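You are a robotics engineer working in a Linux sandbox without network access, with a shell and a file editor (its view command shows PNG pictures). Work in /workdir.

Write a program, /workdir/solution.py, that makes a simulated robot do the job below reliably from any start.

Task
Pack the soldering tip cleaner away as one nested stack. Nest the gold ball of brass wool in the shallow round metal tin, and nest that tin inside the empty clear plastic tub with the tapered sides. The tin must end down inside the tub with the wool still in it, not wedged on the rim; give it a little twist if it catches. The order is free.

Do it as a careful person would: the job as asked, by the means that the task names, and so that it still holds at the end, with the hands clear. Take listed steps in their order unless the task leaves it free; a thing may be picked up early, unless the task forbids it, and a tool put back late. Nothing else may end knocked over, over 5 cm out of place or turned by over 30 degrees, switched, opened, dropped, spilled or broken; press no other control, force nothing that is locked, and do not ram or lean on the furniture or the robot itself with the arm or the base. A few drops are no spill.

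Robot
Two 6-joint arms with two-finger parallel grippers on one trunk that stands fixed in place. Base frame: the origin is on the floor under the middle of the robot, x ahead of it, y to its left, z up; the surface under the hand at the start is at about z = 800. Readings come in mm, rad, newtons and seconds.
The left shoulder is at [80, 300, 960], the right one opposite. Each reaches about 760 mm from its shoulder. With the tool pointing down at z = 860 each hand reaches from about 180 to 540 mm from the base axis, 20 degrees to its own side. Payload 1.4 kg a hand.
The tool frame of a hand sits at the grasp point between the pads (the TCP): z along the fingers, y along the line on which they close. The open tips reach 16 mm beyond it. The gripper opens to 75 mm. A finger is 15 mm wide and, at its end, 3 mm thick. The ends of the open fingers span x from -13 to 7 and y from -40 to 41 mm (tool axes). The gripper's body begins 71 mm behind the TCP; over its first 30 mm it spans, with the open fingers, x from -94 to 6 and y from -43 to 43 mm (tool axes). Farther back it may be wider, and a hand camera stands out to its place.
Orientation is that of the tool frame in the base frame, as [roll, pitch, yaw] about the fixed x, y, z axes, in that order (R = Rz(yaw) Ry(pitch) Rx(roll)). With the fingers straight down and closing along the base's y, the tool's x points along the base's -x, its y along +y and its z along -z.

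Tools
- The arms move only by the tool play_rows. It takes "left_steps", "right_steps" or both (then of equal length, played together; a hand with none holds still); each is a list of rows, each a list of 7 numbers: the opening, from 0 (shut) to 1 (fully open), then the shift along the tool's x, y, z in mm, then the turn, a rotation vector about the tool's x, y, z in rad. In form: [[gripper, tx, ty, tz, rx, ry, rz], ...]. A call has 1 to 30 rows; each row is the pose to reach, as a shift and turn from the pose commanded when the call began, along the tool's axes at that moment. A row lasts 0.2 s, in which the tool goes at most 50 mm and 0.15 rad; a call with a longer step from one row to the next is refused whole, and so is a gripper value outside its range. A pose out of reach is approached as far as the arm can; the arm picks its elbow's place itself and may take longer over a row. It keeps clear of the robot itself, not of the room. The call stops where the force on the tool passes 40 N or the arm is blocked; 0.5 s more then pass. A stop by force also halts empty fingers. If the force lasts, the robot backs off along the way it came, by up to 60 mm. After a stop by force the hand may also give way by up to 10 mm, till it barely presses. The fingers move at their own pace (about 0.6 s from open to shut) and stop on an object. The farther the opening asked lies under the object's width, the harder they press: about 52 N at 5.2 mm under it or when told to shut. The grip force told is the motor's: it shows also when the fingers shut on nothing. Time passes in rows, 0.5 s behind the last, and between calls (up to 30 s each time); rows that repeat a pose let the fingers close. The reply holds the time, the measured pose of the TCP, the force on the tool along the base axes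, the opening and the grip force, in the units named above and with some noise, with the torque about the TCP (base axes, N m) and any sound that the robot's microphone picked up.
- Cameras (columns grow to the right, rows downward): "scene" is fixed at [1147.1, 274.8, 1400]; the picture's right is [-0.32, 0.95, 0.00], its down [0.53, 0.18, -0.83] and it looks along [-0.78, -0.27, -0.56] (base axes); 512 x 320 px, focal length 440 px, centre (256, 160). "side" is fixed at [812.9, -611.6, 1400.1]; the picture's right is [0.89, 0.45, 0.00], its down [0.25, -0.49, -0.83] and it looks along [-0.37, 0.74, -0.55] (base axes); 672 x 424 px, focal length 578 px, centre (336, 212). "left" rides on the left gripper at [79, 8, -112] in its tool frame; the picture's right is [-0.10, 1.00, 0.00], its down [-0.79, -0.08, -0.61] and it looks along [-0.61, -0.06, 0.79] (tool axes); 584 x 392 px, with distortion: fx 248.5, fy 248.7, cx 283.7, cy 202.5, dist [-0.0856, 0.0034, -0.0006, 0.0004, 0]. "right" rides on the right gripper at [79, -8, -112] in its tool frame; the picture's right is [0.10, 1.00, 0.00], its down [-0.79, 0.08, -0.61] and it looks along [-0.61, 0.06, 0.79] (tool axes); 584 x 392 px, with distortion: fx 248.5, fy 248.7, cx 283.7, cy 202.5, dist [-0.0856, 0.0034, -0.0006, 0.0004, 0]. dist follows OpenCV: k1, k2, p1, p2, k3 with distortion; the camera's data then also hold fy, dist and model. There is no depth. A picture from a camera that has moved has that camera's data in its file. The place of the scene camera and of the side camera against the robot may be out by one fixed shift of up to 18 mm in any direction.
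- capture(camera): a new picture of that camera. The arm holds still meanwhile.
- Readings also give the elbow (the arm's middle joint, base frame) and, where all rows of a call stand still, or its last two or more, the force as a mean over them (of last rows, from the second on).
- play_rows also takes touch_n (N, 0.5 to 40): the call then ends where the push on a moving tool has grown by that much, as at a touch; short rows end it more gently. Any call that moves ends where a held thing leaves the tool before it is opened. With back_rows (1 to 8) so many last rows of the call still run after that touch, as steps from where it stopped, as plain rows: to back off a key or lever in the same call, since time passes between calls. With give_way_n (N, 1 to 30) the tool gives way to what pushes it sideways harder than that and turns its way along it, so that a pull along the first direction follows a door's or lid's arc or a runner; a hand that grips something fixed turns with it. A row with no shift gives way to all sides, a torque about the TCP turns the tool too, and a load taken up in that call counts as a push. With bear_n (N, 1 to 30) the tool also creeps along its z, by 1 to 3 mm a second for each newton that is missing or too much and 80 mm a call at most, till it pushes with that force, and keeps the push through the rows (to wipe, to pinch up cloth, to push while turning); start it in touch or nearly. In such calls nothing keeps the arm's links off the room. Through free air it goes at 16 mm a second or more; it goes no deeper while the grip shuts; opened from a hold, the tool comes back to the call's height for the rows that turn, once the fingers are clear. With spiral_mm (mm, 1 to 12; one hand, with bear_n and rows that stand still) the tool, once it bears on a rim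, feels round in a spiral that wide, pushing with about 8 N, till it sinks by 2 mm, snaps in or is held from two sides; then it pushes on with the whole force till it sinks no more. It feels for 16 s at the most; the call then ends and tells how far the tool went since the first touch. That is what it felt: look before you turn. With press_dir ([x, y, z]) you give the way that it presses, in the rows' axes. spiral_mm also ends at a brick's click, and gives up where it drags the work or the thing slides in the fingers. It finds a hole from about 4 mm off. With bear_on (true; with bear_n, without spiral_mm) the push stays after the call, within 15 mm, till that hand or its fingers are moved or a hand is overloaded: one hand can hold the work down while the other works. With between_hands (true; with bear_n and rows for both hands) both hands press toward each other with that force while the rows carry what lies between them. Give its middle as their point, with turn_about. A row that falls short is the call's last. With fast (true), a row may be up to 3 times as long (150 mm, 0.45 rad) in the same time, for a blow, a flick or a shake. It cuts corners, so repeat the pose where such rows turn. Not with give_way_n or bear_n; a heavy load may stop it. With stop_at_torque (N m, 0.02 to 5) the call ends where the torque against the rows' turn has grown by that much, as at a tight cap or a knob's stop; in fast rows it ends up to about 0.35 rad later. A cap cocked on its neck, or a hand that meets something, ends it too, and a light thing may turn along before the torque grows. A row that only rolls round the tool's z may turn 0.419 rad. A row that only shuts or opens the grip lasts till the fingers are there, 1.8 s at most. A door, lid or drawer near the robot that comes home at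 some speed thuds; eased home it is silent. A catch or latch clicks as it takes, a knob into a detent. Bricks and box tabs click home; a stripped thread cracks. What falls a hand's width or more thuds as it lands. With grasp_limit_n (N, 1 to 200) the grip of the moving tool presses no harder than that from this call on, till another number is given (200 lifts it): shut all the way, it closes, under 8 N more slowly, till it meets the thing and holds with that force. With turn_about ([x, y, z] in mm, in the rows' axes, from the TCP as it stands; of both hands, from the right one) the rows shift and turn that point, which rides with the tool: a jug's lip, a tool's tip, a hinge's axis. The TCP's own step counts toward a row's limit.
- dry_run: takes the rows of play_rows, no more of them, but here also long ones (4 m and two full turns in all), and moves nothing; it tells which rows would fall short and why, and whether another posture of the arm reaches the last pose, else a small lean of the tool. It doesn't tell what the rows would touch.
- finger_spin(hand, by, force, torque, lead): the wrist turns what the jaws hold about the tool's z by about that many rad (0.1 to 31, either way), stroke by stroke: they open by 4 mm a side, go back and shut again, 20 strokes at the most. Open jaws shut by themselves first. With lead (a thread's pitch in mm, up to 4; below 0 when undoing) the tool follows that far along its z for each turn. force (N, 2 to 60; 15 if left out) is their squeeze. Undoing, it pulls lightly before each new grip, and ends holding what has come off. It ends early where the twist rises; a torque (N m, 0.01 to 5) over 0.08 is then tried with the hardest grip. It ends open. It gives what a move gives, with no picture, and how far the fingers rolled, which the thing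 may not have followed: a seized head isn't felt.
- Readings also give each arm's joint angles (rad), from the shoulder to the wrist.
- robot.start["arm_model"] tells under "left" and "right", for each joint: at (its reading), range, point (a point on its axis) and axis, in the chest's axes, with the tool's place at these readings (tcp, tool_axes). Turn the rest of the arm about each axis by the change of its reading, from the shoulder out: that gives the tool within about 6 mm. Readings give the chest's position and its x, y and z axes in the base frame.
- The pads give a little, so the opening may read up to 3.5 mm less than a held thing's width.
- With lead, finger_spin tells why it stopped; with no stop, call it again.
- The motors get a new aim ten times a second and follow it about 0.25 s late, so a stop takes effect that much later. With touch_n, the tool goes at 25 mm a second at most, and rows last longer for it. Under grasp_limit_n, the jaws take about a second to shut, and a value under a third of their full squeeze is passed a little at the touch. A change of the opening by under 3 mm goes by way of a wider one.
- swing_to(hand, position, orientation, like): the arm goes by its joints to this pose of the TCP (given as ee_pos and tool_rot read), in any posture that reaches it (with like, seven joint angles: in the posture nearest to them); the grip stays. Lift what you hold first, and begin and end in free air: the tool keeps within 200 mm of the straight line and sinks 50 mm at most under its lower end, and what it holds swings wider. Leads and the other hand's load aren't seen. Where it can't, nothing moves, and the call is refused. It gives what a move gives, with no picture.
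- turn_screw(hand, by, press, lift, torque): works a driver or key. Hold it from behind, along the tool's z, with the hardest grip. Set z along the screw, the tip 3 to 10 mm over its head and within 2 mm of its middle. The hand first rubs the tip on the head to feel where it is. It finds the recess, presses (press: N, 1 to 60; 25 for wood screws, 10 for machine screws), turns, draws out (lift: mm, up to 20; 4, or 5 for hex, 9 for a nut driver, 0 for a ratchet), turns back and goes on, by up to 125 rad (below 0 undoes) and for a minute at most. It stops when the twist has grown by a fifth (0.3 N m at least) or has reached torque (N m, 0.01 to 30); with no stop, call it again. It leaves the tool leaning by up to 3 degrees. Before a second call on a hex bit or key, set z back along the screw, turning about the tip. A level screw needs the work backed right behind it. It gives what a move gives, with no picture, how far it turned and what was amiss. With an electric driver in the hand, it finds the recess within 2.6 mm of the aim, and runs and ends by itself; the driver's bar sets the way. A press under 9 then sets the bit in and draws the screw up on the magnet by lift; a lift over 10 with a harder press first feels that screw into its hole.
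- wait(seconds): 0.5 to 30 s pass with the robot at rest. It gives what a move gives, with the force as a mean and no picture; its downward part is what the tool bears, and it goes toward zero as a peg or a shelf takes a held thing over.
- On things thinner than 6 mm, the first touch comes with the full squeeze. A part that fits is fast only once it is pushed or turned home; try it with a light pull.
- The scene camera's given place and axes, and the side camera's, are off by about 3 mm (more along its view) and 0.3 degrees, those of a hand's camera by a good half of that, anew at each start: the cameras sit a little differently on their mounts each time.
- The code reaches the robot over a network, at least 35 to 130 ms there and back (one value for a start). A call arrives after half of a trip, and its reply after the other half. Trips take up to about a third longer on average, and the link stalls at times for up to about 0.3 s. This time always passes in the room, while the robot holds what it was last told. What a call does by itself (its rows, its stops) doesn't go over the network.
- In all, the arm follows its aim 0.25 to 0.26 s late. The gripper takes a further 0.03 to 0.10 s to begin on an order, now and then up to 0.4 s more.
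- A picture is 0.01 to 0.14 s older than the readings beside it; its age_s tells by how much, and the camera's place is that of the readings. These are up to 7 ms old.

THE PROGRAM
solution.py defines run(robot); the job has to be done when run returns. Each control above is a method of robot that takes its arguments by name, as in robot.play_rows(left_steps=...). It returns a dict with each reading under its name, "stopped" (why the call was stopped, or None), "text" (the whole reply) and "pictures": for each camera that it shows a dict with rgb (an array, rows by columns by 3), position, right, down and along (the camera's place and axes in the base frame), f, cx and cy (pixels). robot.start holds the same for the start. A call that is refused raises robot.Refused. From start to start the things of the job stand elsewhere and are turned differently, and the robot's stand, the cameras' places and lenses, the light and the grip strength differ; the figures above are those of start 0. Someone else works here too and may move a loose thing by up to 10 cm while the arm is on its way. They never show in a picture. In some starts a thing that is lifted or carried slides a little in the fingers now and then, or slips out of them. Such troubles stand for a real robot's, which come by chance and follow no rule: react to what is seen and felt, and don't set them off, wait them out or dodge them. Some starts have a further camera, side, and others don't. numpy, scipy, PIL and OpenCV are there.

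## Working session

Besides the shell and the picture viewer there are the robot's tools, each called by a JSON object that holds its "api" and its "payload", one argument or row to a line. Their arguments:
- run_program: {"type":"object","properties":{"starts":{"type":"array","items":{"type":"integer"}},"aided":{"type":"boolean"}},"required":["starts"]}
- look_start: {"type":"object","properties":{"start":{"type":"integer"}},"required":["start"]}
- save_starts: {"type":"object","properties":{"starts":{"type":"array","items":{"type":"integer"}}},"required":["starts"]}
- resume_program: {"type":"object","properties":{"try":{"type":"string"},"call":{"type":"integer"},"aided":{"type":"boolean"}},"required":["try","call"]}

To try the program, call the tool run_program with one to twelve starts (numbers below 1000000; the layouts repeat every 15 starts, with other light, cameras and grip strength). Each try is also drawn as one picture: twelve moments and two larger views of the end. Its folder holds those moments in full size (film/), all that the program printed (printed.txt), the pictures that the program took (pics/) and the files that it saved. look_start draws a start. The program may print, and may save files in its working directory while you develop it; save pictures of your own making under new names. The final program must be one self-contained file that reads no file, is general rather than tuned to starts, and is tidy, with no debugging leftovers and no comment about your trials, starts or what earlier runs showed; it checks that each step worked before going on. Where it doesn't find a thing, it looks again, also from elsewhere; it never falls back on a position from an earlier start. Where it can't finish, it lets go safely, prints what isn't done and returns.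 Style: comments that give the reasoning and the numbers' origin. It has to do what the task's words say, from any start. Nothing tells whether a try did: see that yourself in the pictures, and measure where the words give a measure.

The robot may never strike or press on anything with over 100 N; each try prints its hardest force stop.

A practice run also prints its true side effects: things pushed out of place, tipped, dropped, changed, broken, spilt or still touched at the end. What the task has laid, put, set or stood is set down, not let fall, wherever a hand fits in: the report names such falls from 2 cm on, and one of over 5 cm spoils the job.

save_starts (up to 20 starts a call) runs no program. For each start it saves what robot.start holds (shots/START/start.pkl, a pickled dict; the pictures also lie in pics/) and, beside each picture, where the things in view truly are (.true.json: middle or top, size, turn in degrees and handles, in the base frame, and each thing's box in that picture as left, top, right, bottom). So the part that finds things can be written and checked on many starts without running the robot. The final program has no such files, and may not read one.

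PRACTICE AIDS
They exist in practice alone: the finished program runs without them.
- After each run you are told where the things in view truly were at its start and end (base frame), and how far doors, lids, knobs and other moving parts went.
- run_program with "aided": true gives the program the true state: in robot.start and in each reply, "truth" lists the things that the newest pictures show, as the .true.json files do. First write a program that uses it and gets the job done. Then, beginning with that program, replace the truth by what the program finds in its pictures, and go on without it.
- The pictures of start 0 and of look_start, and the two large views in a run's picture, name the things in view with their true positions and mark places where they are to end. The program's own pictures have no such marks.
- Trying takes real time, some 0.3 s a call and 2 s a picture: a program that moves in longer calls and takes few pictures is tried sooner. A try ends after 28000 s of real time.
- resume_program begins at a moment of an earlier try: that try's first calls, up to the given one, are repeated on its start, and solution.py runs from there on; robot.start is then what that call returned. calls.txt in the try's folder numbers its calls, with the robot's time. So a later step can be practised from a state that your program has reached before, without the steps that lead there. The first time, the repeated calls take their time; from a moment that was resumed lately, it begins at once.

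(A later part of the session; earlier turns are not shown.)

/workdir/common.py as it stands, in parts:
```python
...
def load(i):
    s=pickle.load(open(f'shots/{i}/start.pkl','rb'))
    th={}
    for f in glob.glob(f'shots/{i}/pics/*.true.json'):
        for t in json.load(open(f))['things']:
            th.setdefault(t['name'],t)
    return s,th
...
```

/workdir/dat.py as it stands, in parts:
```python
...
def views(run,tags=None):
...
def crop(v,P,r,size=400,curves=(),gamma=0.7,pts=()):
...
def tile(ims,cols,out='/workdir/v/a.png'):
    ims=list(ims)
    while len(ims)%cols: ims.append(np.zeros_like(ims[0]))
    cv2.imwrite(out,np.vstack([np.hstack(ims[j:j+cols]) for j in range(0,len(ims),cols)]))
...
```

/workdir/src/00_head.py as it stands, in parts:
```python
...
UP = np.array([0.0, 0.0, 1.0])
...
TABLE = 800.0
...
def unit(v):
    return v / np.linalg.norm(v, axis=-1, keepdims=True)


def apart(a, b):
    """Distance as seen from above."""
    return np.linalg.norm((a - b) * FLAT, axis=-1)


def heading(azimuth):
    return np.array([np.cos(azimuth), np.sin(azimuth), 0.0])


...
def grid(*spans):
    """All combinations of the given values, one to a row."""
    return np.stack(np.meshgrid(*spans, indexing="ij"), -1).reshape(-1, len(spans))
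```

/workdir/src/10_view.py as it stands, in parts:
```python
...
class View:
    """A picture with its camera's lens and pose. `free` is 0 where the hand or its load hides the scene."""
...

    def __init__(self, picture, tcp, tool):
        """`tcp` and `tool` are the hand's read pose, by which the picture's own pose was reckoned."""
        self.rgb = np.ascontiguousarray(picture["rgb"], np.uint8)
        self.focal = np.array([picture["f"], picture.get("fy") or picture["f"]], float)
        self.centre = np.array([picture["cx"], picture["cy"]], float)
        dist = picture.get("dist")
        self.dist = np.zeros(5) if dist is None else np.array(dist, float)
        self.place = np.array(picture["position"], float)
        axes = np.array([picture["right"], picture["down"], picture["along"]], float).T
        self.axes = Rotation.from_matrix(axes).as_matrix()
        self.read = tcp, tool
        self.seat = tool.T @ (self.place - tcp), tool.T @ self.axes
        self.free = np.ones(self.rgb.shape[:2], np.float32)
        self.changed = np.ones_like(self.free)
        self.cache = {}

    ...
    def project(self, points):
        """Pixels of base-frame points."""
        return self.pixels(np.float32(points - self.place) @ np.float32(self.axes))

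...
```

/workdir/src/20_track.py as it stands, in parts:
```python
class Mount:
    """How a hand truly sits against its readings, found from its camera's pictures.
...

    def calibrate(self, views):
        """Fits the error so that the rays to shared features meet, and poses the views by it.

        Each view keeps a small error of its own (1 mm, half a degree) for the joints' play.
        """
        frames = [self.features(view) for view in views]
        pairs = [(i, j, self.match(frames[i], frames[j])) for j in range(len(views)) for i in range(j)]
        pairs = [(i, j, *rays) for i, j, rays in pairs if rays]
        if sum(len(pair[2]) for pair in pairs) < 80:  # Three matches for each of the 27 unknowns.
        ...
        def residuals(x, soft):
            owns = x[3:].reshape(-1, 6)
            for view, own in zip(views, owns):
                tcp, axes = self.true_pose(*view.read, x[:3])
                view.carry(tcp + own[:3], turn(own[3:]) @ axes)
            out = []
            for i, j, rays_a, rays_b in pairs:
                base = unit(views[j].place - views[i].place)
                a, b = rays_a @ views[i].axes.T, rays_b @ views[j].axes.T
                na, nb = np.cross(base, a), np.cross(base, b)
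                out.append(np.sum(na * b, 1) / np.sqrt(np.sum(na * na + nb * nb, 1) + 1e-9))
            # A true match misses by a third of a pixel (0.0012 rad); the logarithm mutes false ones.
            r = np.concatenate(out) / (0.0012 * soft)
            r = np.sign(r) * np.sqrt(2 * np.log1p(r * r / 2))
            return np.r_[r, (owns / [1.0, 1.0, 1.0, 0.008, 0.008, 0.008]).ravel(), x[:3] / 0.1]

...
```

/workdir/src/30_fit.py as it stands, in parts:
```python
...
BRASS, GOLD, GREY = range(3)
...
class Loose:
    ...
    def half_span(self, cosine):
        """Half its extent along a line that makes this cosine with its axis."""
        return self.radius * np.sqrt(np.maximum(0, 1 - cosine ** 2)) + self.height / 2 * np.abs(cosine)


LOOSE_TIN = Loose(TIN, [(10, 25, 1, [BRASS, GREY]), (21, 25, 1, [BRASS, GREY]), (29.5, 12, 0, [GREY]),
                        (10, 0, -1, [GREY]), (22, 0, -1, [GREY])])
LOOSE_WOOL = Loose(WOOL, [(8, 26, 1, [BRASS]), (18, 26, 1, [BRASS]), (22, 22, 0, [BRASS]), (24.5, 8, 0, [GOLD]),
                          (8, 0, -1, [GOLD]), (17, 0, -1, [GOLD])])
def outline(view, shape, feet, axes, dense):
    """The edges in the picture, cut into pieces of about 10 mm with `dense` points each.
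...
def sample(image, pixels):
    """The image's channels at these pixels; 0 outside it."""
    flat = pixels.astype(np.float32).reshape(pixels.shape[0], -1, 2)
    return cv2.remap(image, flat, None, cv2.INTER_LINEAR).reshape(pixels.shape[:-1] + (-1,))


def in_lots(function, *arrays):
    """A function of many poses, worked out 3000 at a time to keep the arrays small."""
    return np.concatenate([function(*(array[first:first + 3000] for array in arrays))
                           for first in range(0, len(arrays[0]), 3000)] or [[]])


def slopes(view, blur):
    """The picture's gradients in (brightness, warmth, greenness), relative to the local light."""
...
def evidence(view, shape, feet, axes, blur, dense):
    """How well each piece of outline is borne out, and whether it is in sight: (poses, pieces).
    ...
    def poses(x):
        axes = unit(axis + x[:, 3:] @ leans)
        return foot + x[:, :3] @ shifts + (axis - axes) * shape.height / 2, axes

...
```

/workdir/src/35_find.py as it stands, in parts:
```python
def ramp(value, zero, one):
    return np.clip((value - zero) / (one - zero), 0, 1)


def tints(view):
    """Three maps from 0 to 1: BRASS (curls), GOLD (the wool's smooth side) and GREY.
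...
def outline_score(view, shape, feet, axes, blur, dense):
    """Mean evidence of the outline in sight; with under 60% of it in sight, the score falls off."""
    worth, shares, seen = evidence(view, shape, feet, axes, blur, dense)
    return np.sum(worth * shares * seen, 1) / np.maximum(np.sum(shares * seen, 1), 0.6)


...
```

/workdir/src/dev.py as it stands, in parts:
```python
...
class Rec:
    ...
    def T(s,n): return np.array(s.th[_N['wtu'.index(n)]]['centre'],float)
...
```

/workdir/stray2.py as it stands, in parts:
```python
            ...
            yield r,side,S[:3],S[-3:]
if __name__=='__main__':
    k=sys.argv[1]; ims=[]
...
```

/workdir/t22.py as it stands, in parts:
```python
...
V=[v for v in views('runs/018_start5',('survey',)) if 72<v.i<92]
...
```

```bash
cd /workdir && cat > src/37_stray.py <<'P'


# ----------------------------------------------------------------------------------- fallen things

def changed_spots(before, after):
    """Points over the table at which the fixed camera sees a change, give or take the 25 mm that it may be out.

    Grain and soft shadows change the logarithm of a colour by under 0.2, a thing that comes or goes by far more.
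    """
    new, old = (cv2.GaussianBlur(np.log(view.rgb.astype(np.float32) + 10), (0, 0), 1.5) for view in (after, before))
    same = np.abs(new - old).max(2) < 0.2
    spots = grid(np.arange(280, 800, 5.0), np.arange(-380, 380, 5.0), GROUND + np.arange(13, 70, 8))
    gaps = in_lots(lambda lot: sample(cv2.distanceTransform(same.astype(np.uint8), cv2.DIST_L2, 3),
                                      after.project(lot)[:, None]).ravel(), spots)
    return spots[gaps * np.linalg.norm(spots - after.place, axis=1) / after.focal[0] < 25]


def skin_likeness(view, loose, feet, axes):
    """From 0.3 to 1: how well the colours suit the thing in these poses."""
    to_camera = unit(view.place - feet)
    rise = np.sum(to_camera * axes, 1)
    near = unit(to_camera - axes * rise[:, None])
    basis = np.stack([near, np.cross(axes, near), axes], 1)
    total = weight = 0.0
    for radius, height, facing, colours in loose.skin:
        ring = [heading(angle) * radius + UP * height for angle in np.linspace(-1, 1, 5) * (2.5 if facing else 0.9)]
        pixels = view.project(feet[:, None] + np.array(ring) @ basis)
        seen, suits = sample(view.free, pixels)[..., 0], sample(tints(view), pixels)[..., colours].max(-1)
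        area = np.maximum(0, rise * facing) if facing else np.sqrt(1 - rise * rise)
        total, weight = total + area * np.sum(suits * seen, 1), weight + area * np.maximum(seen.sum(1), 2)
    return 0.3 + 0.7 * total / weight


def loose_score(views, loose, centres, axes, blur, dense):
    feet = centres - axes * loose.height / 2
    s = (np.mean([outline_score(view, loose, feet, axes, blur, dense) for view in views], 0)
         * np.mean([skin_likeness(view, loose, feet, axes) for view in views], 0))
    gap = np.abs(centres[:, 2] - GROUND - loose.half_span(axes[:, 2]))
    aslant = np.minimum(np.abs(axes[:, 2]), np.hypot(axes[:, 0], axes[:, 1]))
    return s * (1 - 0.15 * ramp(gap, 2, 8)) * (1 - 0.15 * ramp(aslant, 0.03, 0.25))


# Axes about 25 degrees apart, and 15 for a thing on its side.
WAYS_UP = np.array([heading(2 * np.pi * k / count) * np.sin(tilt) + UP * np.cos(tilt)
                    for tilt, count in zip(np.radians([0, 22, 45, 90, 135, 158, 180]), (1, 7, 13, 24, 13, 7, 1))
                    for k in range(count)])


def find_loose(views, loose, spots):
    rng = np.random.default_rng(0)

    def score(centres, axes, blur, dense):
        return in_lots(lambda *lot: loose_score(views, loose, *lot, blur, dense), centres, axes)

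    k, j = np.nonzero(spots[:, None, 2] - GROUND - loose.half_span(WAYS_UP[:, 2]) > -5)
    best = np.argsort(-score(spots[k], WAYS_UP[j], 2.2, 1))[:300]
    centres, axes = spots[k[best]], WAYS_UP[j[best]]
    for spread, blur, keep in ((3, 1.7, 150), (2, 1.7, 80), (1.5, 1.2, 40), (1, 1.2, 20), (0.7, 1.2, 10), (0.5, 1.2, 1)):
        steps = rng.normal(size=(len(axes), 40, 6)) * spread
        steps[:, 0] = 0
        centres, axes = centres[:, None] + steps[..., :3], unit(axes[:, None] + steps[..., 3:] / loose.radius)
        s = score(centres.reshape(-1, 3), axes.reshape(-1, 3), blur, 3).reshape(len(axes), -1)
        best = np.argsort(-s.max(1))[:keep]
        centres, axes = centres[best, s.argmax(1)[best]], axes[best, s.argmax(1)[best]]
    return s.max(), centres[0], axes[0]
GROUND=TABLE+3
P
python3 - <<'P'
s=open('/workdir/src/10_view.py').read()
s=s.replace("        self.changed = np.ones_like(self.free)\n","")
s=s.replace("def __init__(self, picture, tcp, tool):","def __init__(self, picture, tcp=np.zeros(3), tool=np.eye(3)):")
open('/workdir/src/10_view.py','w').write(s)
P
cat > mkclose.py <<'P'
from dat import *
import json
out=[]
for r in (15,16,19,21,23,24,25,29):
    run=f'runs/028_start{r}'; A=views(run); V=[v for v in A if v.tag=='lower_into']
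    end=V[-1].T; V=[v for v in V if all(np.abs(v.T[k]-end[k]).max()<1.5 for k in 'wtu')]
    cam=json.load(open(run+'/pics/000_scene.json')); cam['rgb']=np.zeros((320,512,3)); sc=View(cam)
    spots=grid(np.arange(280,800,5.0),np.arange(-380,380,5.0),803+np.arange(13,70,8)); T0=A[0].T
    C=[T0['w'],T0['t'],end['w'],end['t']]+([T0['u'],end['u']] if apart(T0['u'],end['u'])>2 else [])
    px=sc.project(spots); d=np.min([np.linalg.norm(px-sc.project(c),axis=1) for c in C],0)*np.linalg.norm(spots-sc.place,axis=1)/sc.focal[0]
    spots=spots[d<50]
    for side in ('left','right'):
        S=[v for v in V if v.side==side]
        for k,G in (('w',S[:3]),('t',S[-3:])):
            if k=='w' and apart(end['w'],end['t'])<5: continue
            raw=[(v.place.copy(),v.axes.copy()) for v in G]
            L=pickle.load(open(run+'/log.pkl','rb')); m=Mount(Rotation.from_euler('xyz',L[0]['reply'][side+'_tool_rot']).as_matrix()); m.error=L[G[0].i]['error'].copy()
            for v in G:
                e=[e for e in L[:v.i] if side+'_ee_pos' in e['reply']][-1]['reply']; tcp,ax=np.array(e[side+'_ee_pos']),Rotation.from_euler('xyz',e[side+'_tool_rot']).as_matrix()
                w=View(L[v.i]['reply']['pictures'][side],tcp,ax); v.read,v.seat=w.read,w.seat
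            e0=m.error.copy(); m.calibrate(G); print(r,side,k,np.degrees(m.error-e0).round(1),len(spots))
            out.append(dict(r=r,side=side,k=k,views=pickle.loads(pickle.dumps(G)),spots=spots,T=end,tilt=V[-1].tilt))
pickle.dump(out,open('close.pkl','wb'))
P
python3 mkclose.py | tr '\n' ';'
cat > t37.py <<'P'
from dat import *
D=pickle.load(open('close.pkl','rb')); k=sys.argv[1]; ims=[]
for d in D:
    if d['k']!=k: continue
    t0=time.time(); L=LOOSE_WOOL if k=='w' else LOOSE_TIN; S=d['spots']; S=S[apart(S,d['T'][k]+[20,-30,0])<130]
    s,m,a=find_loose(d['views'],L,S)
    print(d['r'],d['side'][0],'tilt',d['tilt'][k],'-> %.2f'%s,(m-d['T'][k]).round(),'tilt %.0f az %.0f'%(np.degrees(np.arccos(a[2])),np.degrees(np.arctan2(a[1],a[0]))),len(S),'%.0fs'%(time.time()-t0),flush=True)
    v=d['views'][0]; p=outline(v,L,(m-a*L.height/2)[None],a[None],3)[0].reshape(-1,2)
    ims.append(crop(v,m,60,250,pts=[(p,(0,255,0))]))
    for v in d['views']: v.cache={}
tile(ims,8,f'v/{k}.png')
P
export OMP_NUM_THREADS=1 OPENBLAS_NUM_THREADS=1; (python3 t37.py w > o1.txt & python3 t37.py t > o2.txt; wait); echo; cat o1.txt o2.txt
```

```text
15 left t [ 1.  -3.  -0.5] 10547;15 right t [-0.7 -6.3 -0.3] 10547;16 left t [ 1.5  3.3 -2.4] 6516;16 right t [-0.2  2.4  0.2] 6516;19 left w [ 0.4  6.3 -0.7] 11021;19 left t [-0.8  6.1  0.2] 11021;19 right w [-0.1 -2.4  0.2] 11021;19 right t [ 3.2 -1.1 -2.7] 11021;21 left w [-0.5 -4.8  0.6] 9764;21 left t [ 0.6 -4.9 -0.7] 9764;21 right w [ 0.1 -3.3 -0.4] 9764;21 right t [-0.7 -2.6  0.2] 9764;23 left t [ 0.8 -3.5 -0.8] 9591;23 right t [-2.1  4.5  2. ] 9591;24 left t [0.5 4.1 0.6] 9904;24 right t [-0.3 -2.8 -0.2] 9904;25 left w [ 0.7 -3.2 -0.2] 12558;25 left t [-0.7 -2.6  1.1] 12558;25 right w [ 0.4 -2.1 -1.1] 12558;25 right t [-0.6 -2.7 -0.6] 12558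;29 left w [-0.6  2.7 -0.2] 13402;29 left t [-1.3  3.1  0.2] 13402;29 right w [-0.9 -2.7 -0.2] 13402;29 right t [-0.9 -3.1  0. ] 13402;
19 l tilt 40 -> 0.14 [-41.  13.   5.] tilt 46 az -26 6865 6s
19 r tilt 40 -> 0.21 [ 8. 12.  9.] tilt 39 az -22 6865 6s
21 l tilt 180 -> 0.22 [ -80. -104.   12.] tilt 32 az -20 8997 8s
21 r tilt 180 -> 0.20 [ 7.  7. 15.] tilt 178 az -1 8997 8s
25 l tilt 160 -> 0.16 [ 14. -11.  13.] tilt 162 az 62 9340 9s
25 r tilt 160 -> 0.23 [12. 10. 11.] tilt 159 az 63 9340 11s
29 l tilt 180 -> 0.25 [ -1.   7. -10.] tilt 178 az -147 9517 9s
29 r tilt 180 -> 0.29 [ 7. 11. 10.] tilt 175 az -11 9517 9s
15 l tilt 0 -> 0.19 [-0. -7. 15.] tilt 5 az 159 7131 13s
15 r tilt 0 -> 0.15 [ 2. 25. -7.] tilt 157 az -131 7131 14s
16 l tilt 180 -> 0.21 [-14.   4.  -7.] tilt 179 az 169 5779 14s
16 r tilt 180 -> 0.25 [-2. -7. -4.] tilt 179 az -142 5779 15s
19 l tilt 90 -> 0.21 [  92. -110.   -5.] tilt 154 az 107 8516 19s
19 r tilt 90 -> 0.20 [24.  5.  6.] tilt 92 az 76 8516 18s
21 l tilt 90 -> 0.20 [ 116. -116.   48.] tilt 155 az 90 7281 16s
21 r tilt 90 -> 0.21 [  71. -156.   14.] tilt 24 az 7 7281 13s
23 l tilt 180 -> 0.17 [  6. -15.  16.] tilt 177 az -33 6865 12s
23 r tilt 180 -> 0.18 [44. 98.  8.] tilt 157 az -148 6865 12s
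24 l tilt 0 -> 0.21 [  58. -145.  -29.] tilt 149 az 103 6687 14s
24 r tilt 0 -> 0.18 [  2.  41. -35.] tilt 19 az 20 6687 13s
25 l tilt 0 -> 0.23 [17. -7. 11.] tilt 5 az -166 10690 19s
25 r tilt 0 -> 0.23 [73. 61. 33.] tilt 20 az 48 10690 18s
29 l tilt 90 -> 0.24 [19. 63.  1.] tilt 40 az -44 6890 14s
29 r tilt 90 -> 0.22 [ 5.  8. 19.] tilt 90 az 76 6890 14s
```

```bash
cd /workdir && python3 - <<'P'
s=open('/workdir/src/20_track.py').read()
s=s.replace("def calibrate(self, views):","def calibrate(self, views, slack=0.1):").replace("x[:3] / 0.1]","(x[:3] - self.error) / slack]")
open('/workdir/src/20_track.py','w').write(s)
P
sed -i 's/m.calibrate(G);/m.calibrate(G,0.001);/' mkclose.py; python3 mkclose.py >/dev/null; export OMP_NUM_THREADS=1 OPENBLAS_NUM_THREADS=1; (python3 t37.py w > o1.txt & python3 t37.py t > o2.txt; wait); echo; cat o1.txt o2.txt; python3 -c "
import cv2,numpy as np
cv2.imwrite('v/a.png',np.vstack([cv2.imread('v/w.png'),cv2.imread('v/t.png')]))"
```

```text
19 l tilt 40 -> 0.19 [ 7. -1.  1.] tilt 32 az -17 6865 5s
19 r tilt 40 -> 0.24 [7. 5. 1.] tilt 35 az -23 6865 5s
21 l tilt 180 -> 0.24 [11. -5.  2.] tilt 178 az 98 8997 6s
21 r tilt 180 -> 0.22 [ 3.  3. -0.] tilt 180 az -54 8997 6s
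25 l tilt 160 -> 0.18 [ 9. -6.  0.] tilt 175 az 86 9340 7s
25 r tilt 160 -> 0.23 [ 5. -0.  2.] tilt 169 az 65 9340 7s
29 l tilt 180 -> 0.30 [-2.  0.  3.] tilt 178 az -85 9517 7s
29 r tilt 180 -> 0.28 [ 7.  3. -1.] tilt 178 az -18 9517 7s
15 l tilt 0 -> 0.21 [ 100. -123.    8.] tilt 28 az -82 7131 12s
15 r tilt 0 -> 0.16 [  1.   3. -35.] tilt 154 az -122 7131 12s
16 l tilt 180 -> 0.22 [-4.  0.  4.] tilt 178 az -87 5779 10s
16 r tilt 180 -> 0.24 [ 3. -1.  5.] tilt 178 az 13 5779 10s
19 l tilt 90 -> 0.23 [ 110. -127.   28.] tilt 27 az -89 8516 14s
19 r tilt 90 -> 0.23 [  95. -146.    0.] tilt 30 az 12 8516 13s
21 l tilt 90 -> 0.21 [ 78. -68.  -4.] tilt 25 az -32 7281 11s
21 r tilt 90 -> 0.21 [ 5.  3. -1.] tilt 92 az -92 7281 11s
23 l tilt 180 -> 0.21 [ 8. -6. -1.] tilt 178 az 10 6865 11s
23 r tilt 180 -> 0.23 [1. 1. 2.] tilt 179 az 35 6865 10s
24 l tilt 0 -> 0.20 [  63. -131.  -35.] tilt 157 az 153 6687 11s
24 r tilt 0 -> 0.18 [-11.   4. -35.] tilt 25 az 58 6687 11s
25 l tilt 0 -> 0.26 [ 9. -3.  2.] tilt 1 az -172 10690 16s
25 r tilt 0 -> 0.26 [73. 49. 15.] tilt 158 az -137 10690 16s
29 l tilt 90 -> 0.24 [43. 51.  2.] tilt 31 az -44 6890 10s
29 r tilt 90 -> 0.26 [9. 0. 1.] tilt 92 az 75 6890 10s
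```

View /workdir/v/a.png

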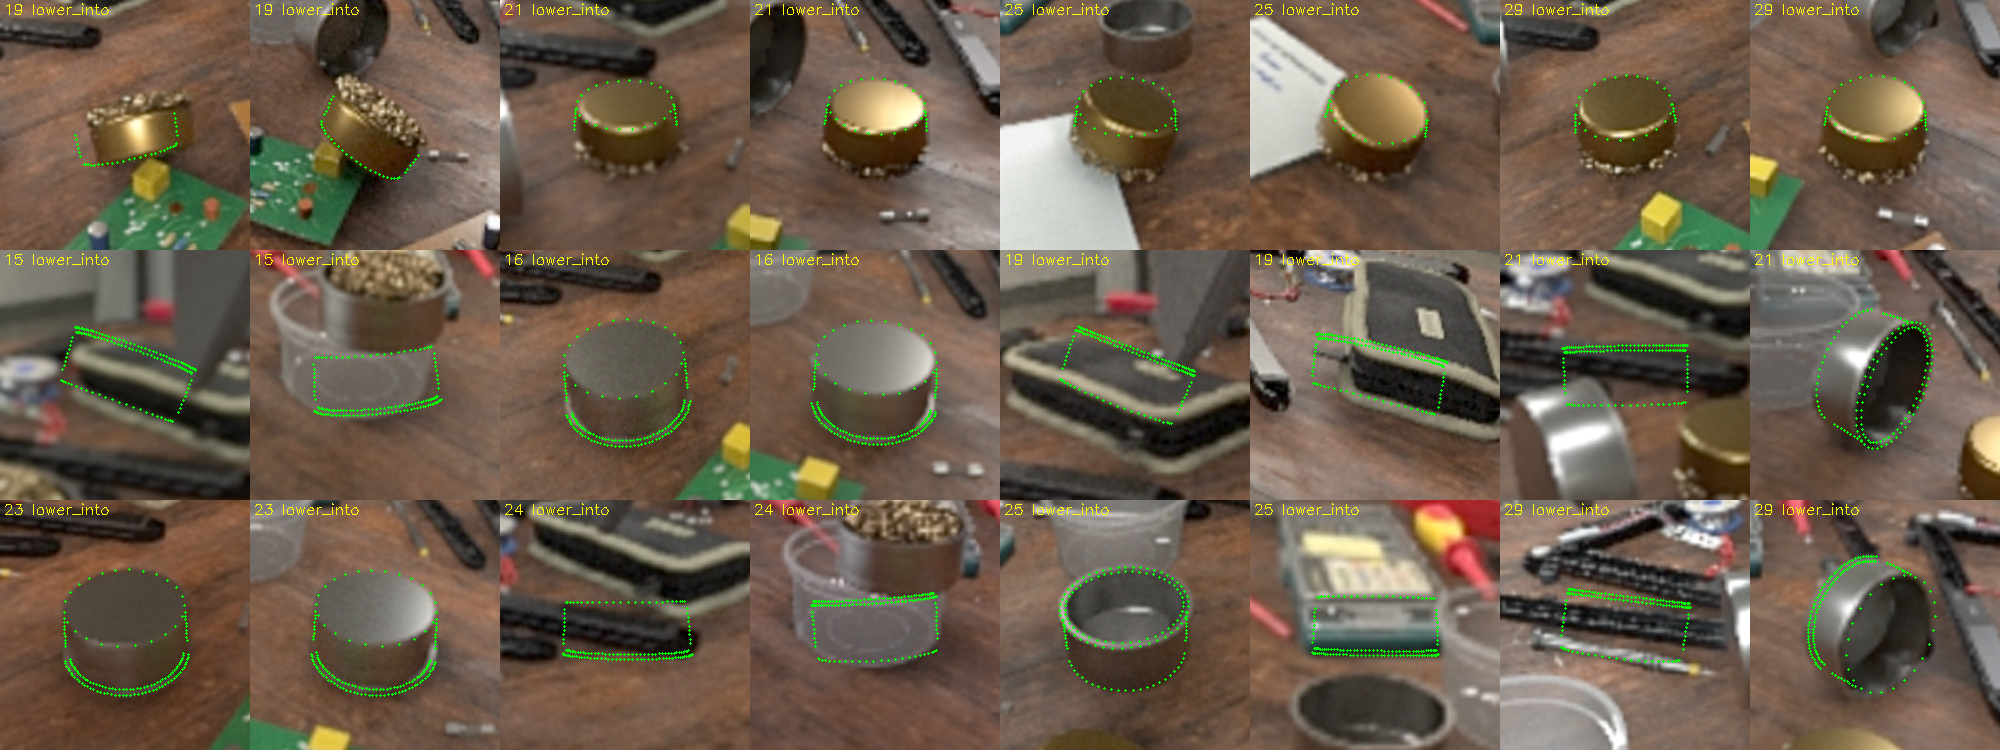

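```bash
cd /workdir && cat > t38.py <<'P'
# pools of true and false poses for scoring experiments
from dat import *
D=pickle.load(open(sys.argv[1],'rb')); out=[]
def pool(views,loose,spots,T):
    rng=np.random.default_rng(0)
    score=lambda c,a,b,d:in_lots(lambda *lot:loose_score(views,loose,*lot,b,d),c,a)
    k,j=np.nonzero(spots[:,None,2]-GROUND-loose.half_span(WAYS_UP[:,2])>-5)
    s=score(spots[k],WAYS_UP[j],2.2,1); near=np.linalg.norm(spots[k]-T,axis=1)<16
    o=np.argsort(-s); far=o[~near[o]]; best=np.r_[o[near[o]][:150],far[:100],far[100:20000:50]]
    c,a=spots[k[best]],WAYS_UP[j[best]]
    for spread,blur in ((3,1.7),(2,1.7),(1.5,1.2),(1,1.2),(0.7,1.2),(0.5,1.2)):
        st=rng.normal(size=(len(a),30,6))*spread; st[:,0]=0
        c,a=c[:,None]+st[...,:3],unit(a[:,None]+st[...,3:]/loose.radius)
        s=score(c.reshape(-1,3),a.reshape(-1,3),blur,3).reshape(len(a),-1); i=np.arange(len(a)); c,a=c[i,s.argmax(1)],a[i,s.argmax(1)]
    return c,a
for n,d in enumerate(D):
    if n%2!=int(sys.argv[2]): continue
    k=d['k']; S=d['spots']; S=S[apart(S,d['T'][k]+[20,-30,0])<130]
    out.append((n,pool(d['views'],LOOSE_WOOL if k=='w' else LOOSE_TIN,S,d['T'][k]+[4,0,2])))
    for v in d['views']: v.cache={}
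pickle.dump(out,open(f'pool{sys.argv[2]}.pkl','wb'))
P
export OMP_NUM_THREADS=1 OPENBLAS_NUM_THREADS=1; time (python3 t38.py close.pkl 0 & python3 t38.py close.pkl 1; wait)
cat > t39.py <<'P'
from dat import *
D=pickle.load(open('close.pkl','rb')); P=dict(pickle.load(open('pool0.pkl','rb'))+pickle.load(open('pool1.pkl','rb')))
def prior(loose,c,a):
    gap=np.abs(c[:,2]-GROUND-loose.half_span(a[:,2])); aslant=np.minimum(np.abs(a[:,2]),np.hypot(a[:,0],a[:,1]))
    return (1-0.15*ramp(gap,2,8))*(1-0.15*ramp(aslant,0.03,0.25))
def edge(v,loose,f,a,cap,mode):
    worth,shares,seen=evidence(v,loose,f,a,1.2,3); n=outline(v,loose,f,a,3)[1][:,:,1]
    w=np.minimum(worth,cap)*shares*seen/np.maximum((shares*seen).sum(1),0.6)[:,None]
    z=n[...,0]+1j*n[...,1]; m=w.sum(1); m2=np.abs((w*z*z).sum(1)); m1=np.abs((w*z).sum(1))
    return {'mean':m,'det':np.sqrt(np.maximum(0,m*m-m2*m2)),'min':m-m2,'min1':m-np.hypot(m2,m1)}[mode]
def report(name,fn,kinds='wt'):
    o=[]
    for n,d in enumerate(D):
        k=d['k']; loose=LOOSE_WOOL if k=='w' else LOOSE_TIN; c,a=P[n]
        if k not in kinds: continue
        s=fn(d['views'],loose,c,a)*prior(loose,c,a); tl=np.degrees(np.arccos(a[:,2]))
        good=(np.linalg.norm(c-d['T'][k]-[4,0,2],axis=1)<15)&(np.abs(tl-d['tilt'][k])<20)
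        bad=(np.linalg.norm(c-d['T'][k]-[4,0,2],axis=1)>22)|(np.abs(tl-d['tilt'][k])>35)
        o.append((k,(s*good).max(),(s*bad).max()))
    print(name.ljust(14),*(k+': '+' '.join('%.1f'%(g/b) for kk,g,b in o if kk==k)+' | g%.2f b%.2f'%(min(g for kk,g,b in o if kk==k),max(b for kk,g,b in o if kk==k)) for k in kinds))
def like(V,l,c,a): return np.mean([skin_likeness(v,l,c-a*l.height/2,a) for v in V],0)
if __name__=='__main__':
  for cap in (9,0.3):
    for mode in ('mean','det','min','min1'):
        report(f'{mode} {cap}',lambda V,l,c,a:np.mean([edge(v,l,c-a*l.height/2,a,cap,mode) for v in V],0)*like(V,l,c,a))
P
python3 t39.py
```

```text
mean 9         w: 1.4 1.7 1.3 1.6 1.4 1.4 1.7 2.0 | g0.17 b0.18 t: 0.9 0.9 1.3 1.2 0.8 1.0 0.9 1.1 1.3 1.3 0.9 0.8 1.0 0.9 0.8 1.5 | g0.13 b0.27
det 9          w: 1.4 1.7 1.6 1.6 1.4 1.4 1.7 2.0 | g0.17 b0.17 t: 1.2 1.0 1.4 1.4 1.1 1.3 1.1 1.1 1.3 1.3 1.1 0.9 1.0 1.0 0.9 1.5 | g0.13 b0.25
min 9          w: 1.2 1.7 1.3 1.6 1.4 1.4 1.7 1.9 | g0.12 b0.15 t: 1.1 1.0 1.7 1.7 1.0 1.3 1.1 1.2 1.3 1.6 1.2 0.9 1.0 1.0 1.1 1.4 | g0.11 b0.22
min1 9         w: 0.6 1.0 1.8 2.1 1.7 1.6 2.4 2.7 | g0.05 b0.13 t: 1.1 1.0 1.8 1.6 1.0 1.2 1.1 1.0 1.4 1.6 1.2 0.9 1.0 1.0 0.9 1.1 | g0.09 b0.21
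mean 0.3       w: 1.3 1.5 1.2 1.4 1.4 1.3 1.6 1.7 | g0.15 b0.15 t: 0.9 0.8 1.1 1.1 1.0 1.1 0.8 1.0 1.1 1.0 0.9 0.7 1.0 0.9 0.8 1.3 | g0.11 b0.19
det 0.3        w: 1.3 1.5 1.3 1.4 1.4 1.3 1.6 1.8 | g0.15 b0.15 t: 0.9 0.9 1.2 1.2 1.0 1.1 0.9 1.0 1.1 1.1 1.0 0.8 1.0 1.0 0.9 1.3 | g0.11 b0.18
min 0.3        w: 1.2 1.6 1.1 1.4 1.3 1.3 1.6 1.9 | g0.12 b0.13 t: 0.9 0.8 1.4 1.4 0.9 1.1 0.9 1.0 1.2 1.3 1.0 0.8 1.0 1.0 1.0 1.3 | g0.09 b0.15
min1 0.3       w: 0.6 1.0 1.5 1.7 1.6 1.3 2.2 2.4 | g0.05 b0.11 t: 0.9 0.9 1.5 1.4 0.9 1.0 0.8 0.9 1.3 1.3 0.9 0.8 1.1 1.1 0.9 1.2 | g0.08 b0.14
real	4m31.756s
user	7m14.974s
sys	0m16.244s
```

```bash
cd /workdir && cat > t40.py <<'P'
from t39 import *
def feats(v,loose,c,a):
    f=c-a*loose.height/2; tc=unit(v.place-f); rise=np.sum(tc*a,1); near=unit(tc-a*rise[:,None]); B=np.stack([near,np.cross(a,near),a],1)
    lg=cv2.GaussianBlur(np.log(v.rgb.astype(np.float32)+10),(0,0),0.8); med=np.median(lg.mean(2))
    def strip(rs,hs,angs):
        p=np.array([[heading(t)*r+UP*h for r,h in zip(rs,hs)] for t in angs]); px=v.project(f[:,None]+p.reshape(-1,3)@B)
        col=sample(lg,px).reshape(len(f),len(angs),len(rs),3); return col
    R=loose.radius-0.5
    w=strip([R]*4,np.linspace(6,loose.height-7,4),np.linspace(-0.9,0.9,7))
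    rough=np.abs(np.diff(w,axis=2)).max(3).sum(2).mean(1); bright=w.mean((1,2,3))-med
    col=(w[...,0]-w[...,2]).mean((1,2))
    return np.c_[rough,bright,col]
if __name__=='__main__':
  for n,d in enumerate(D):
    k=d['k']; loose=LOOSE_WOOL if k=='w' else LOOSE_TIN; c,a=P[n]; V=d['views']
    e=np.mean([edge(v,loose,c-a*loose.height/2,a,9,'det') for v in V],0); l=like(V,loose,c,a); s=e*l*prior(loose,c,a); tl=np.degrees(np.arccos(a[:,2]))
    good=(np.linalg.norm(c-d['T'][k]-[4,0,2],axis=1)<15)&(np.abs(tl-d['tilt'][k])<20)
    bad=(np.linalg.norm(c-d['T'][k]-[4,0,2],axis=1)>22)|(np.abs(tl-d['tilt'][k])>35)
    F=np.mean([feats(v,loose,c,a) for v in V],0); f=lambda i:'e%.2f l%.2f r%.2f b%+.2f c%.2f'%(e[i],l[i],*F[i])
    g,b=(s*good).argmax(),(s*bad).argmax()
    print(d['r'],d['side'][0],k,'%3d'%d['tilt'][k],f(g),'|',f(b),(c[b]-d['T'][k]).round().astype(int),int(tl[b]))
P
python3 t40.py
```

```text
15 l t   0 e0.27 l0.79 r0.15 b-0.37 c0.37 | e0.17 l0.96 r0.53 b+0.27 c0.16 [ 24  37 -24] 91
15 r t   0 e0.22 l0.73 r0.16 b-0.38 c0.53 | e0.14 l0.97 r0.41 b+0.10 c0.19 [ -4  39 -28] 92
16 l t 180 e0.33 l0.71 r0.27 b-0.49 c0.51 | e0.20 l0.94 r0.22 b+0.17 c0.20 [-4  0 13] 141
16 r t 180 e0.32 l0.77 r0.27 b-0.57 c0.48 | e0.19 l1.00 r0.27 b+0.41 c0.11 [ 1 -1 15] 36
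19 l w  40 e0.25 l0.81 r0.91 b-0.21 c0.94 | e0.25 l0.60 r0.28 b-0.45 c0.42 [-18  -4   5] 45
19 l t  90 e0.25 l0.71 r0.26 b+0.09 c0.26 | e0.16 l0.99 r0.45 b+0.30 c0.17 [51 84  3] 91
19 r w  40 e0.32 l0.85 r0.87 b-0.69 c1.08 | e0.21 l0.69 r0.95 b-0.80 c1.05 [15 10 -4] 4
19 r t  90 e0.29 l0.70 r0.23 b+0.08 c0.19 | e0.16 l0.94 r0.23 b+0.04 c0.19 [ 1 77  3] 88
21 l w 180 e0.29 l0.77 r0.65 b-0.98 c1.15 | e0.32 l0.47 r1.16 b-0.07 c0.79 [-86 -88   4] 6
21 l t  90 e0.24 l0.75 r0.19 b+0.05 c0.19 | e0.16 l1.00 r0.30 b+0.24 c0.11 [22 49  4] 87
21 r w 180 e0.34 l0.62 r0.64 b-1.06 c1.22 | e0.27 l0.58 r0.48 b-0.05 c0.79 [-1  1 -2] 88
21 r t  90 e0.27 l0.81 r0.24 b+0.07 c0.19 | e0.20 l0.93 r0.55 b-0.05 c0.21 [  93 -109    6] 88
23 l t 180 e0.34 l0.59 r0.24 b-0.52 c0.65 | e0.17 l0.90 r0.28 b+0.32 c0.30 [ 33 102  18] 92
23 r t 180 e0.33 l0.71 r0.21 b-0.61 c0.56 | e0.20 l0.99 r0.29 b+0.26 c0.12 [ 0  2 12] 144
24 l t   0 e0.26 l0.82 r0.18 b-0.36 c0.34 | e0.16 l1.00 r0.32 b+0.06 c0.04 [  3  30 -43] 174
24 r t   0 e0.22 l0.71 r0.17 b-0.29 c0.47 | e0.17 l0.99 r0.16 b+0.08 c0.11 [ -8  15 -38] 161
25 l w 160 e0.23 l0.79 r0.60 b-0.53 c0.96 | e0.23 l0.64 r0.63 b-0.20 c0.75 [12 -3 -2] 89
25 l t   0 e0.35 l0.72 r0.24 b-0.77 c0.58 | e0.37 l0.69 r0.39 b-0.72 c0.56 [10 -4  2] 179
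25 r w 160 e0.36 l0.74 r0.83 b-0.93 c1.08 | e0.25 l0.66 r0.22 b+0.00 c0.52 [17  8 10] 90
25 r t   0 e0.36 l0.67 r0.22 b-0.82 c0.73 | e0.38 l0.63 r0.26 b-0.78 c0.72 [8 2 1] 179
29 l w 180 e0.34 l0.85 r1.24 b-0.83 c1.02 | e0.29 l0.69 r0.32 b-0.43 c0.84 [-5  3  3] 91
29 l t  90 e0.23 l0.76 r0.16 b+0.13 c0.18 | e0.24 l0.98 r1.27 b-0.66 c0.07 [50 23 -5] 155
29 r w 180 e0.35 l0.84 r0.67 b-1.06 c1.14 | e0.34 l0.48 r0.40 b+0.04 c0.73 [14  8 12] 18
29 r t  90 e0.29 l0.86 r0.19 b+0.06 c0.16 | e0.23 l0.87 r0.34 b-0.63 c0.23 [11  2  1] 144
```

```bash
cd /workdir && cat > t41.py <<'P'
from t39 import *
def logc(v):
    if 'log' not in v.cache: v.cache['log']=cv2.GaussianBlur(np.log(v.rgb.astype(np.float32)+10),(0,0),0.8)
    return v.cache['log']
def skin(v,loose,c,a,strips,lo,hi):
    f=c-a*loose.height/2; tc=unit(v.place-f); rise=np.sum(tc*a,1); near=unit(tc-a*rise[:,None]); B=np.stack([near,np.cross(a,near),a],1)
    tot=wt=0
    for rs,hs,facing,tint in strips:
        p=np.array([[heading(t)*r+UP*h for r,h in zip(np.linspace(*rs,4),np.linspace(*hs,4))] for t in np.linspace(-1,1,5)*(2.5 if facing else .9)])
        px=v.project(f[:,None]+p.reshape(-1,3)@B); seen=sample(v.free,px).reshape(-1,5,4).min(2)
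        if tint=='s':
            col=sample(logc(v),px).reshape(-1,5,4,3); su=ramp(np.abs(np.diff(col,axis=2)).max(3).sum(2),hi,lo)
        elif tint=='c':
            col=sample(logc(v),px).reshape(-1,5,4,3); su=ramp(np.abs(np.diff(col,2,axis=2)).max(3).sum(2),hi,lo)
        elif isinstance(tint,float): su=tint
        elif isinstance(tint,tuple): su=tint[0]+tint[1]*sample(tints(v),px)[...,BRASS].reshape(-1,5,4).mean(2)
        else: su=sample(tints(v),px)[...,tint].reshape(-1,5,4).mean(2)
        area=np.maximum(0,rise*facing) if facing else np.sqrt(1-rise*rise)
        tot=tot+area*np.sum(su*seen,1); wt=wt+area*np.maximum(seen.sum(1),2)
    return tot/wt
E={}
def ed(V,l,c,a):
    if id(c) not in E: E[id(c)]=np.mean([edge(v,l,c-a*l.height/2,a,9,'det') for v in V],0)
    return E[id(c)]
if __name__=='__main__':
  for kind,lo,hi in (('s',.2,.6),('s',.3,.9),('s',.15,.4),('c',.1,.4),('c',.06,.25),('c',.15,.6)):
    for top in (0.8,(0.7,0.6)):
        S=[((29.5,29.5),(6,19),0,kind),((2,23),(0,0),-1,kind),((2,22),(25,25),1,top)]
        report(f'{kind}{lo},{hi} {top}'.ljust(22),lambda V,l,c,a:ed(V,l,c,a)*(0.3+0.7*np.mean([skin(v,l,c,a,S,lo,hi) for v in V],0)),'t')
P
python3 t41.py
```

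```text
s0.2,0.6 0.8           t: 1.0 1.3 1.7 1.8 1.6 1.7 1.4 1.4 1.4 1.7 1.1 1.1 1.2 1.1 1.6 1.8 | g0.17 b0.30
s0.2,0.6 (0.7, 0.6)    t: 1.2 1.3 1.7 1.9 1.6 1.7 1.4 1.4 1.5 1.8 1.2 1.2 1.1 1.1 1.6 1.8 | g0.19 b0.30
s0.3,0.9 0.8           t: 1.0 1.2 1.6 1.8 1.5 1.7 1.4 1.4 1.4 1.7 1.0 1.1 1.0 1.0 1.5 1.8 | g0.18 b0.35
s0.3,0.9 (0.7, 0.6)    t: 1.1 1.3 1.6 1.9 1.5 1.6 1.4 1.3 1.5 1.8 1.2 1.2 1.0 0.9 1.5 1.8 | g0.20 b0.35
s0.15,0.4 0.8          t: 1.1 1.3 1.7 1.9 1.7 1.9 1.4 1.5 1.4 1.7 1.1 1.2 1.3 1.2 1.6 1.9 | g0.17 b0.24
s0.15,0.4 (0.7, 0.6)   t: 1.2 1.3 1.7 1.9 1.7 1.8 1.4 1.4 1.5 1.7 1.2 1.2 1.3 1.2 1.7 1.9 | g0.18 b0.24
c0.1,0.4 0.8           t: 1.1 1.2 1.7 1.8 1.9 2.1 1.6 1.6 1.5 1.7 1.1 1.1 1.3 1.1 1.9 1.9 | g0.17 b0.27
c0.1,0.4 (0.7, 0.6)    t: 1.2 1.2 1.7 1.9 1.9 2.1 1.7 1.6 1.5 1.7 1.3 1.2 1.2 1.1 1.9 1.9 | g0.19 b0.27
c0.06,0.25 0.8         t: 1.2 1.1 1.6 1.9 1.8 2.4 1.6 1.6 1.4 1.7 1.1 1.2 1.4 1.2 1.8 1.8 | g0.14 b0.22
c0.06,0.25 (0.7, 0.6)  t: 1.4 1.1 1.7 2.0 1.8 2.3 1.6 1.5 1.5 1.7 1.3 1.2 1.3 1.2 1.9 1.9 | g0.16 b0.22
c0.15,0.6 0.8          t: 1.0 1.2 1.7 1.8 1.8 2.0 1.6 1.6 1.5 1.7 1.1 1.1 1.2 1.0 1.8 1.8 | g0.17 b0.32
c0.15,0.6 (0.7, 0.6)   t: 1.2 1.2 1.7 1.9 1.8 1.9 1.7 1.5 1.5 1.8 1.2 1.2 1.1 1.0 1.8 1.8 | g0.20 b0.32
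```

```bash
cd /workdir && cat > t42.py <<'P'
from t41 import *
import t41
def alt(v):
    by_x, by_y = (image[..., 0] for image in slopes(v, 0.7))
    xx, yy, xy = (cv2.GaussianBlur(image, (0, 0), 2.0) for image in (by_x * by_x, by_y * by_y, by_x * by_y))
    speckle = np.sqrt(np.maximum(0, (xx + yy) / 2 - np.sqrt((xx - yy) ** 2 / 4 + xy * xy)))
    red, green, blue = np.moveaxis(cv2.GaussianBlur(v.rgb.astype(np.float32), (0, 0), 1.5), 2, 0)
    colour = (red - blue) / (red + 2); hue = (green - blue) / np.maximum(red - blue, 1)
    t=tints(v); g0=ramp(colour, 0.4, 0.5) * ramp(hue, 0.45, 0.53) * ramp(hue, 0.8, 0.72)
    v.cache['tints']=np.dstack([t[...,0],t[...,1],g0,g0*ramp(speckle,.16,.08)]).astype(np.float32)
for d in D:
    if d['k']=='w':
        for v in d['views']: alt(v)
for wall in (1,2,3):
  for face in (1,3):
    S=[((23.8,24.8),(3,14),0,wall),((2,19),(0,0),-1,face),((2,19),(26,26),1,0),((25,22),(19,24),0,0)]
    report(f'{wall} {face}',lambda V,l,c,a:ed(V,l,c,a)*(0.3+0.7*np.mean([skin(v,l,c,a,S,0,1) for v in V],0)),'w')
    report(f'{wall} {face} nocurl',lambda V,l,c,a:ed(V,l,c,a)*(0.3+0.7*np.mean([skin(v,l,c,a,S[:3],0,1) for v in V],0)),'w')
P
python3 t42.py
```

```text
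1 1            w: 1.3 1.7 1.4 1.5 1.4 1.3 1.7 1.9 | g0.16 b0.16
1 1 nocurl     w: 1.1 1.4 1.3 1.3 1.3 1.2 1.3 1.4 | g0.13 b0.19
1 3            w: 1.3 1.7 1.4 1.5 1.4 1.3 1.7 1.9 | g0.16 b0.16
1 3 nocurl     w: 1.1 1.4 1.4 1.3 1.3 1.2 1.3 1.4 | g0.13 b0.19
2 1            w: 1.3 1.6 1.3 1.5 1.3 1.3 1.9 1.6 | g0.17 b0.19
2 1 nocurl     w: 1.1 1.4 1.4 1.3 1.1 1.1 1.6 1.3 | g0.17 b0.23
2 3            w: 1.3 1.6 1.3 1.5 1.3 1.3 1.9 1.6 | g0.18 b0.19
2 3 nocurl     w: 1.1 1.4 1.4 1.3 1.1 1.1 1.6 1.3 | g0.17 b0.23
3 1            w: 1.3 1.7 1.4 1.6 1.4 1.3 1.7 1.8 | g0.17 b0.18
3 1 nocurl     w: 1.1 1.5 1.4 1.4 1.2 1.2 1.4 1.3 | g0.14 b0.21
3 3            w: 1.3 1.7 1.4 1.6 1.4 1.3 1.7 1.8 | g0.17 b0.18
3 3 nocurl     w: 1.1 1.5 1.5 1.4 1.2 1.2 1.4 1.3 | g0.14 b0.21
```

```bash
cd /workdir && cat t30.py; export OMP_NUM_THREADS=1 OPENBLAS_NUM_THREADS=1; time python3 t30.py odd
```

```text
from dat import *
D=pickle.load(open('set1.pkl','rb'))
odd=lambda d:max(d['tilt'].values())>10 or d['T']['t'][2]>820
sel=[d for d in D if odd(d)][5:] if sys.argv[1]=='odd' else [d for d in D if not odd(d)][::4]
for d in sel:
    t0=time.time(); o=[]
    for nm,sh,k in (('tin',TIN,'t'),('tub',TUB,'u'),('wool',WOOL,'w'),('full',FULL_TIN,'t'),('stack',STACK,'u')):
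        s,f=search(d['views'],sh,*FIELD); o.append('%s %.2f@%d'%(nm,s,apart(f,d['T'][k])))
    print(d['run'][4:],d['side'][0],d['tilt']['w'],d['tilt']['t'],*o,'%.0fs'%(time.time()-t0),flush=True)
    for v in d['views']: v.cache={}
start47 r 180 0 tin 0.32@9 tub 0.18@8 wool 0.02@166 full 0.03@267 stack 0.04@143 6s
start47 l 180 0 tin 0.28@5 tub 0.20@5 wool 0.12@117 full 0.09@135 stack 0.06@390 6s
start52 l 0 0 tin 0.16@273 tub 0.17@4 wool 0.10@86 full 0.08@118 stack 0.07@494 6s
start52 r 0 0 tin 0.15@248 tub 0.14@5 wool 0.11@158 full 0.09@155 stack 0.06@122 6s
start15 l 0 0 tin 0.15@287 tub 0.14@3 wool 0.09@95 full 0.08@103 stack 0.06@97 6s
start15 r 0 0 tin 0.12@253 tub 0.13@6 wool 0.08@157 full 0.07@174 stack 0.07@144 6s
start16 l 180 180 tin 0.18@3 tub 0.21@7 wool 0.10@111 full 0.07@117 stack 0.07@487 6s
start16 r 180 180 tin 0.14@8 tub 0.14@4 wool 0.06@149 full 0.06@147 stack 0.03@289 8s
start19 l 40 90 tin 0.14@418 tub 0.21@11 wool 0.15@14 full 0.09@105 stack 0.06@501 7s
start19 r 40 90 tin 0.15@203 tub 0.12@1 wool 0.18@8 full 0.09@87 stack 0.04@170 8s
start21 l 180 90 tin 0.13@104 tub 0.17@11 wool 0.12@4 full 0.09@55 stack 0.06@129 7s
start21 r 180 90 tin 0.15@211 tub 0.14@11 wool 0.14@20 full 0.07@100 stack 0.03@181 8s
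start23 l 180 180 tin 0.16@4 tub 0.22@3 wool 0.16@207 full 0.14@228 stack 0.07@282 4s
start23 r 180 180 tin 0.17@0 tub 0.15@7 wool 0.05@156 full 0.05@150 stack 0.03@273 6s
start24 l 0 0 tin 0.14@448 tub 0.19@3 wool 0.10@88 full 0.08@100 stack 0.08@494 7s
start24 r 0 0 tin 0.14@253 tub 0.13@13 wool 0.10@152 full 0.08@194 stack 0.06@119 6s
start25 l 160 0 tin 0.27@12 tub 0.16@31 wool 0.08@227 full 0.08@208 stack 0.07@384 5s
start25 r 160 0 tin 0.21@9 tub 0.16@8 wool 0.05@360 full 0.07@277 stack 0.06@125 5s
start29 l 180 90 tin 0.15@362 tub 0.25@6 wool 0.09@87 full 0.09@116 stack 0.08@491 8s
start29 r 180 90 tin 0.15@152 tub 0.16@12 wool 0.09@23 full 0.07@127 stack 0.04@235 9s
start12 l 28 0 tin 0.16@198 tub 0.21@12 wool 0.14@13 full 0.21@7 stack 0.05@392 6s
real	2m17.064s
user	2m11.964s
sys	0m11.798s
```

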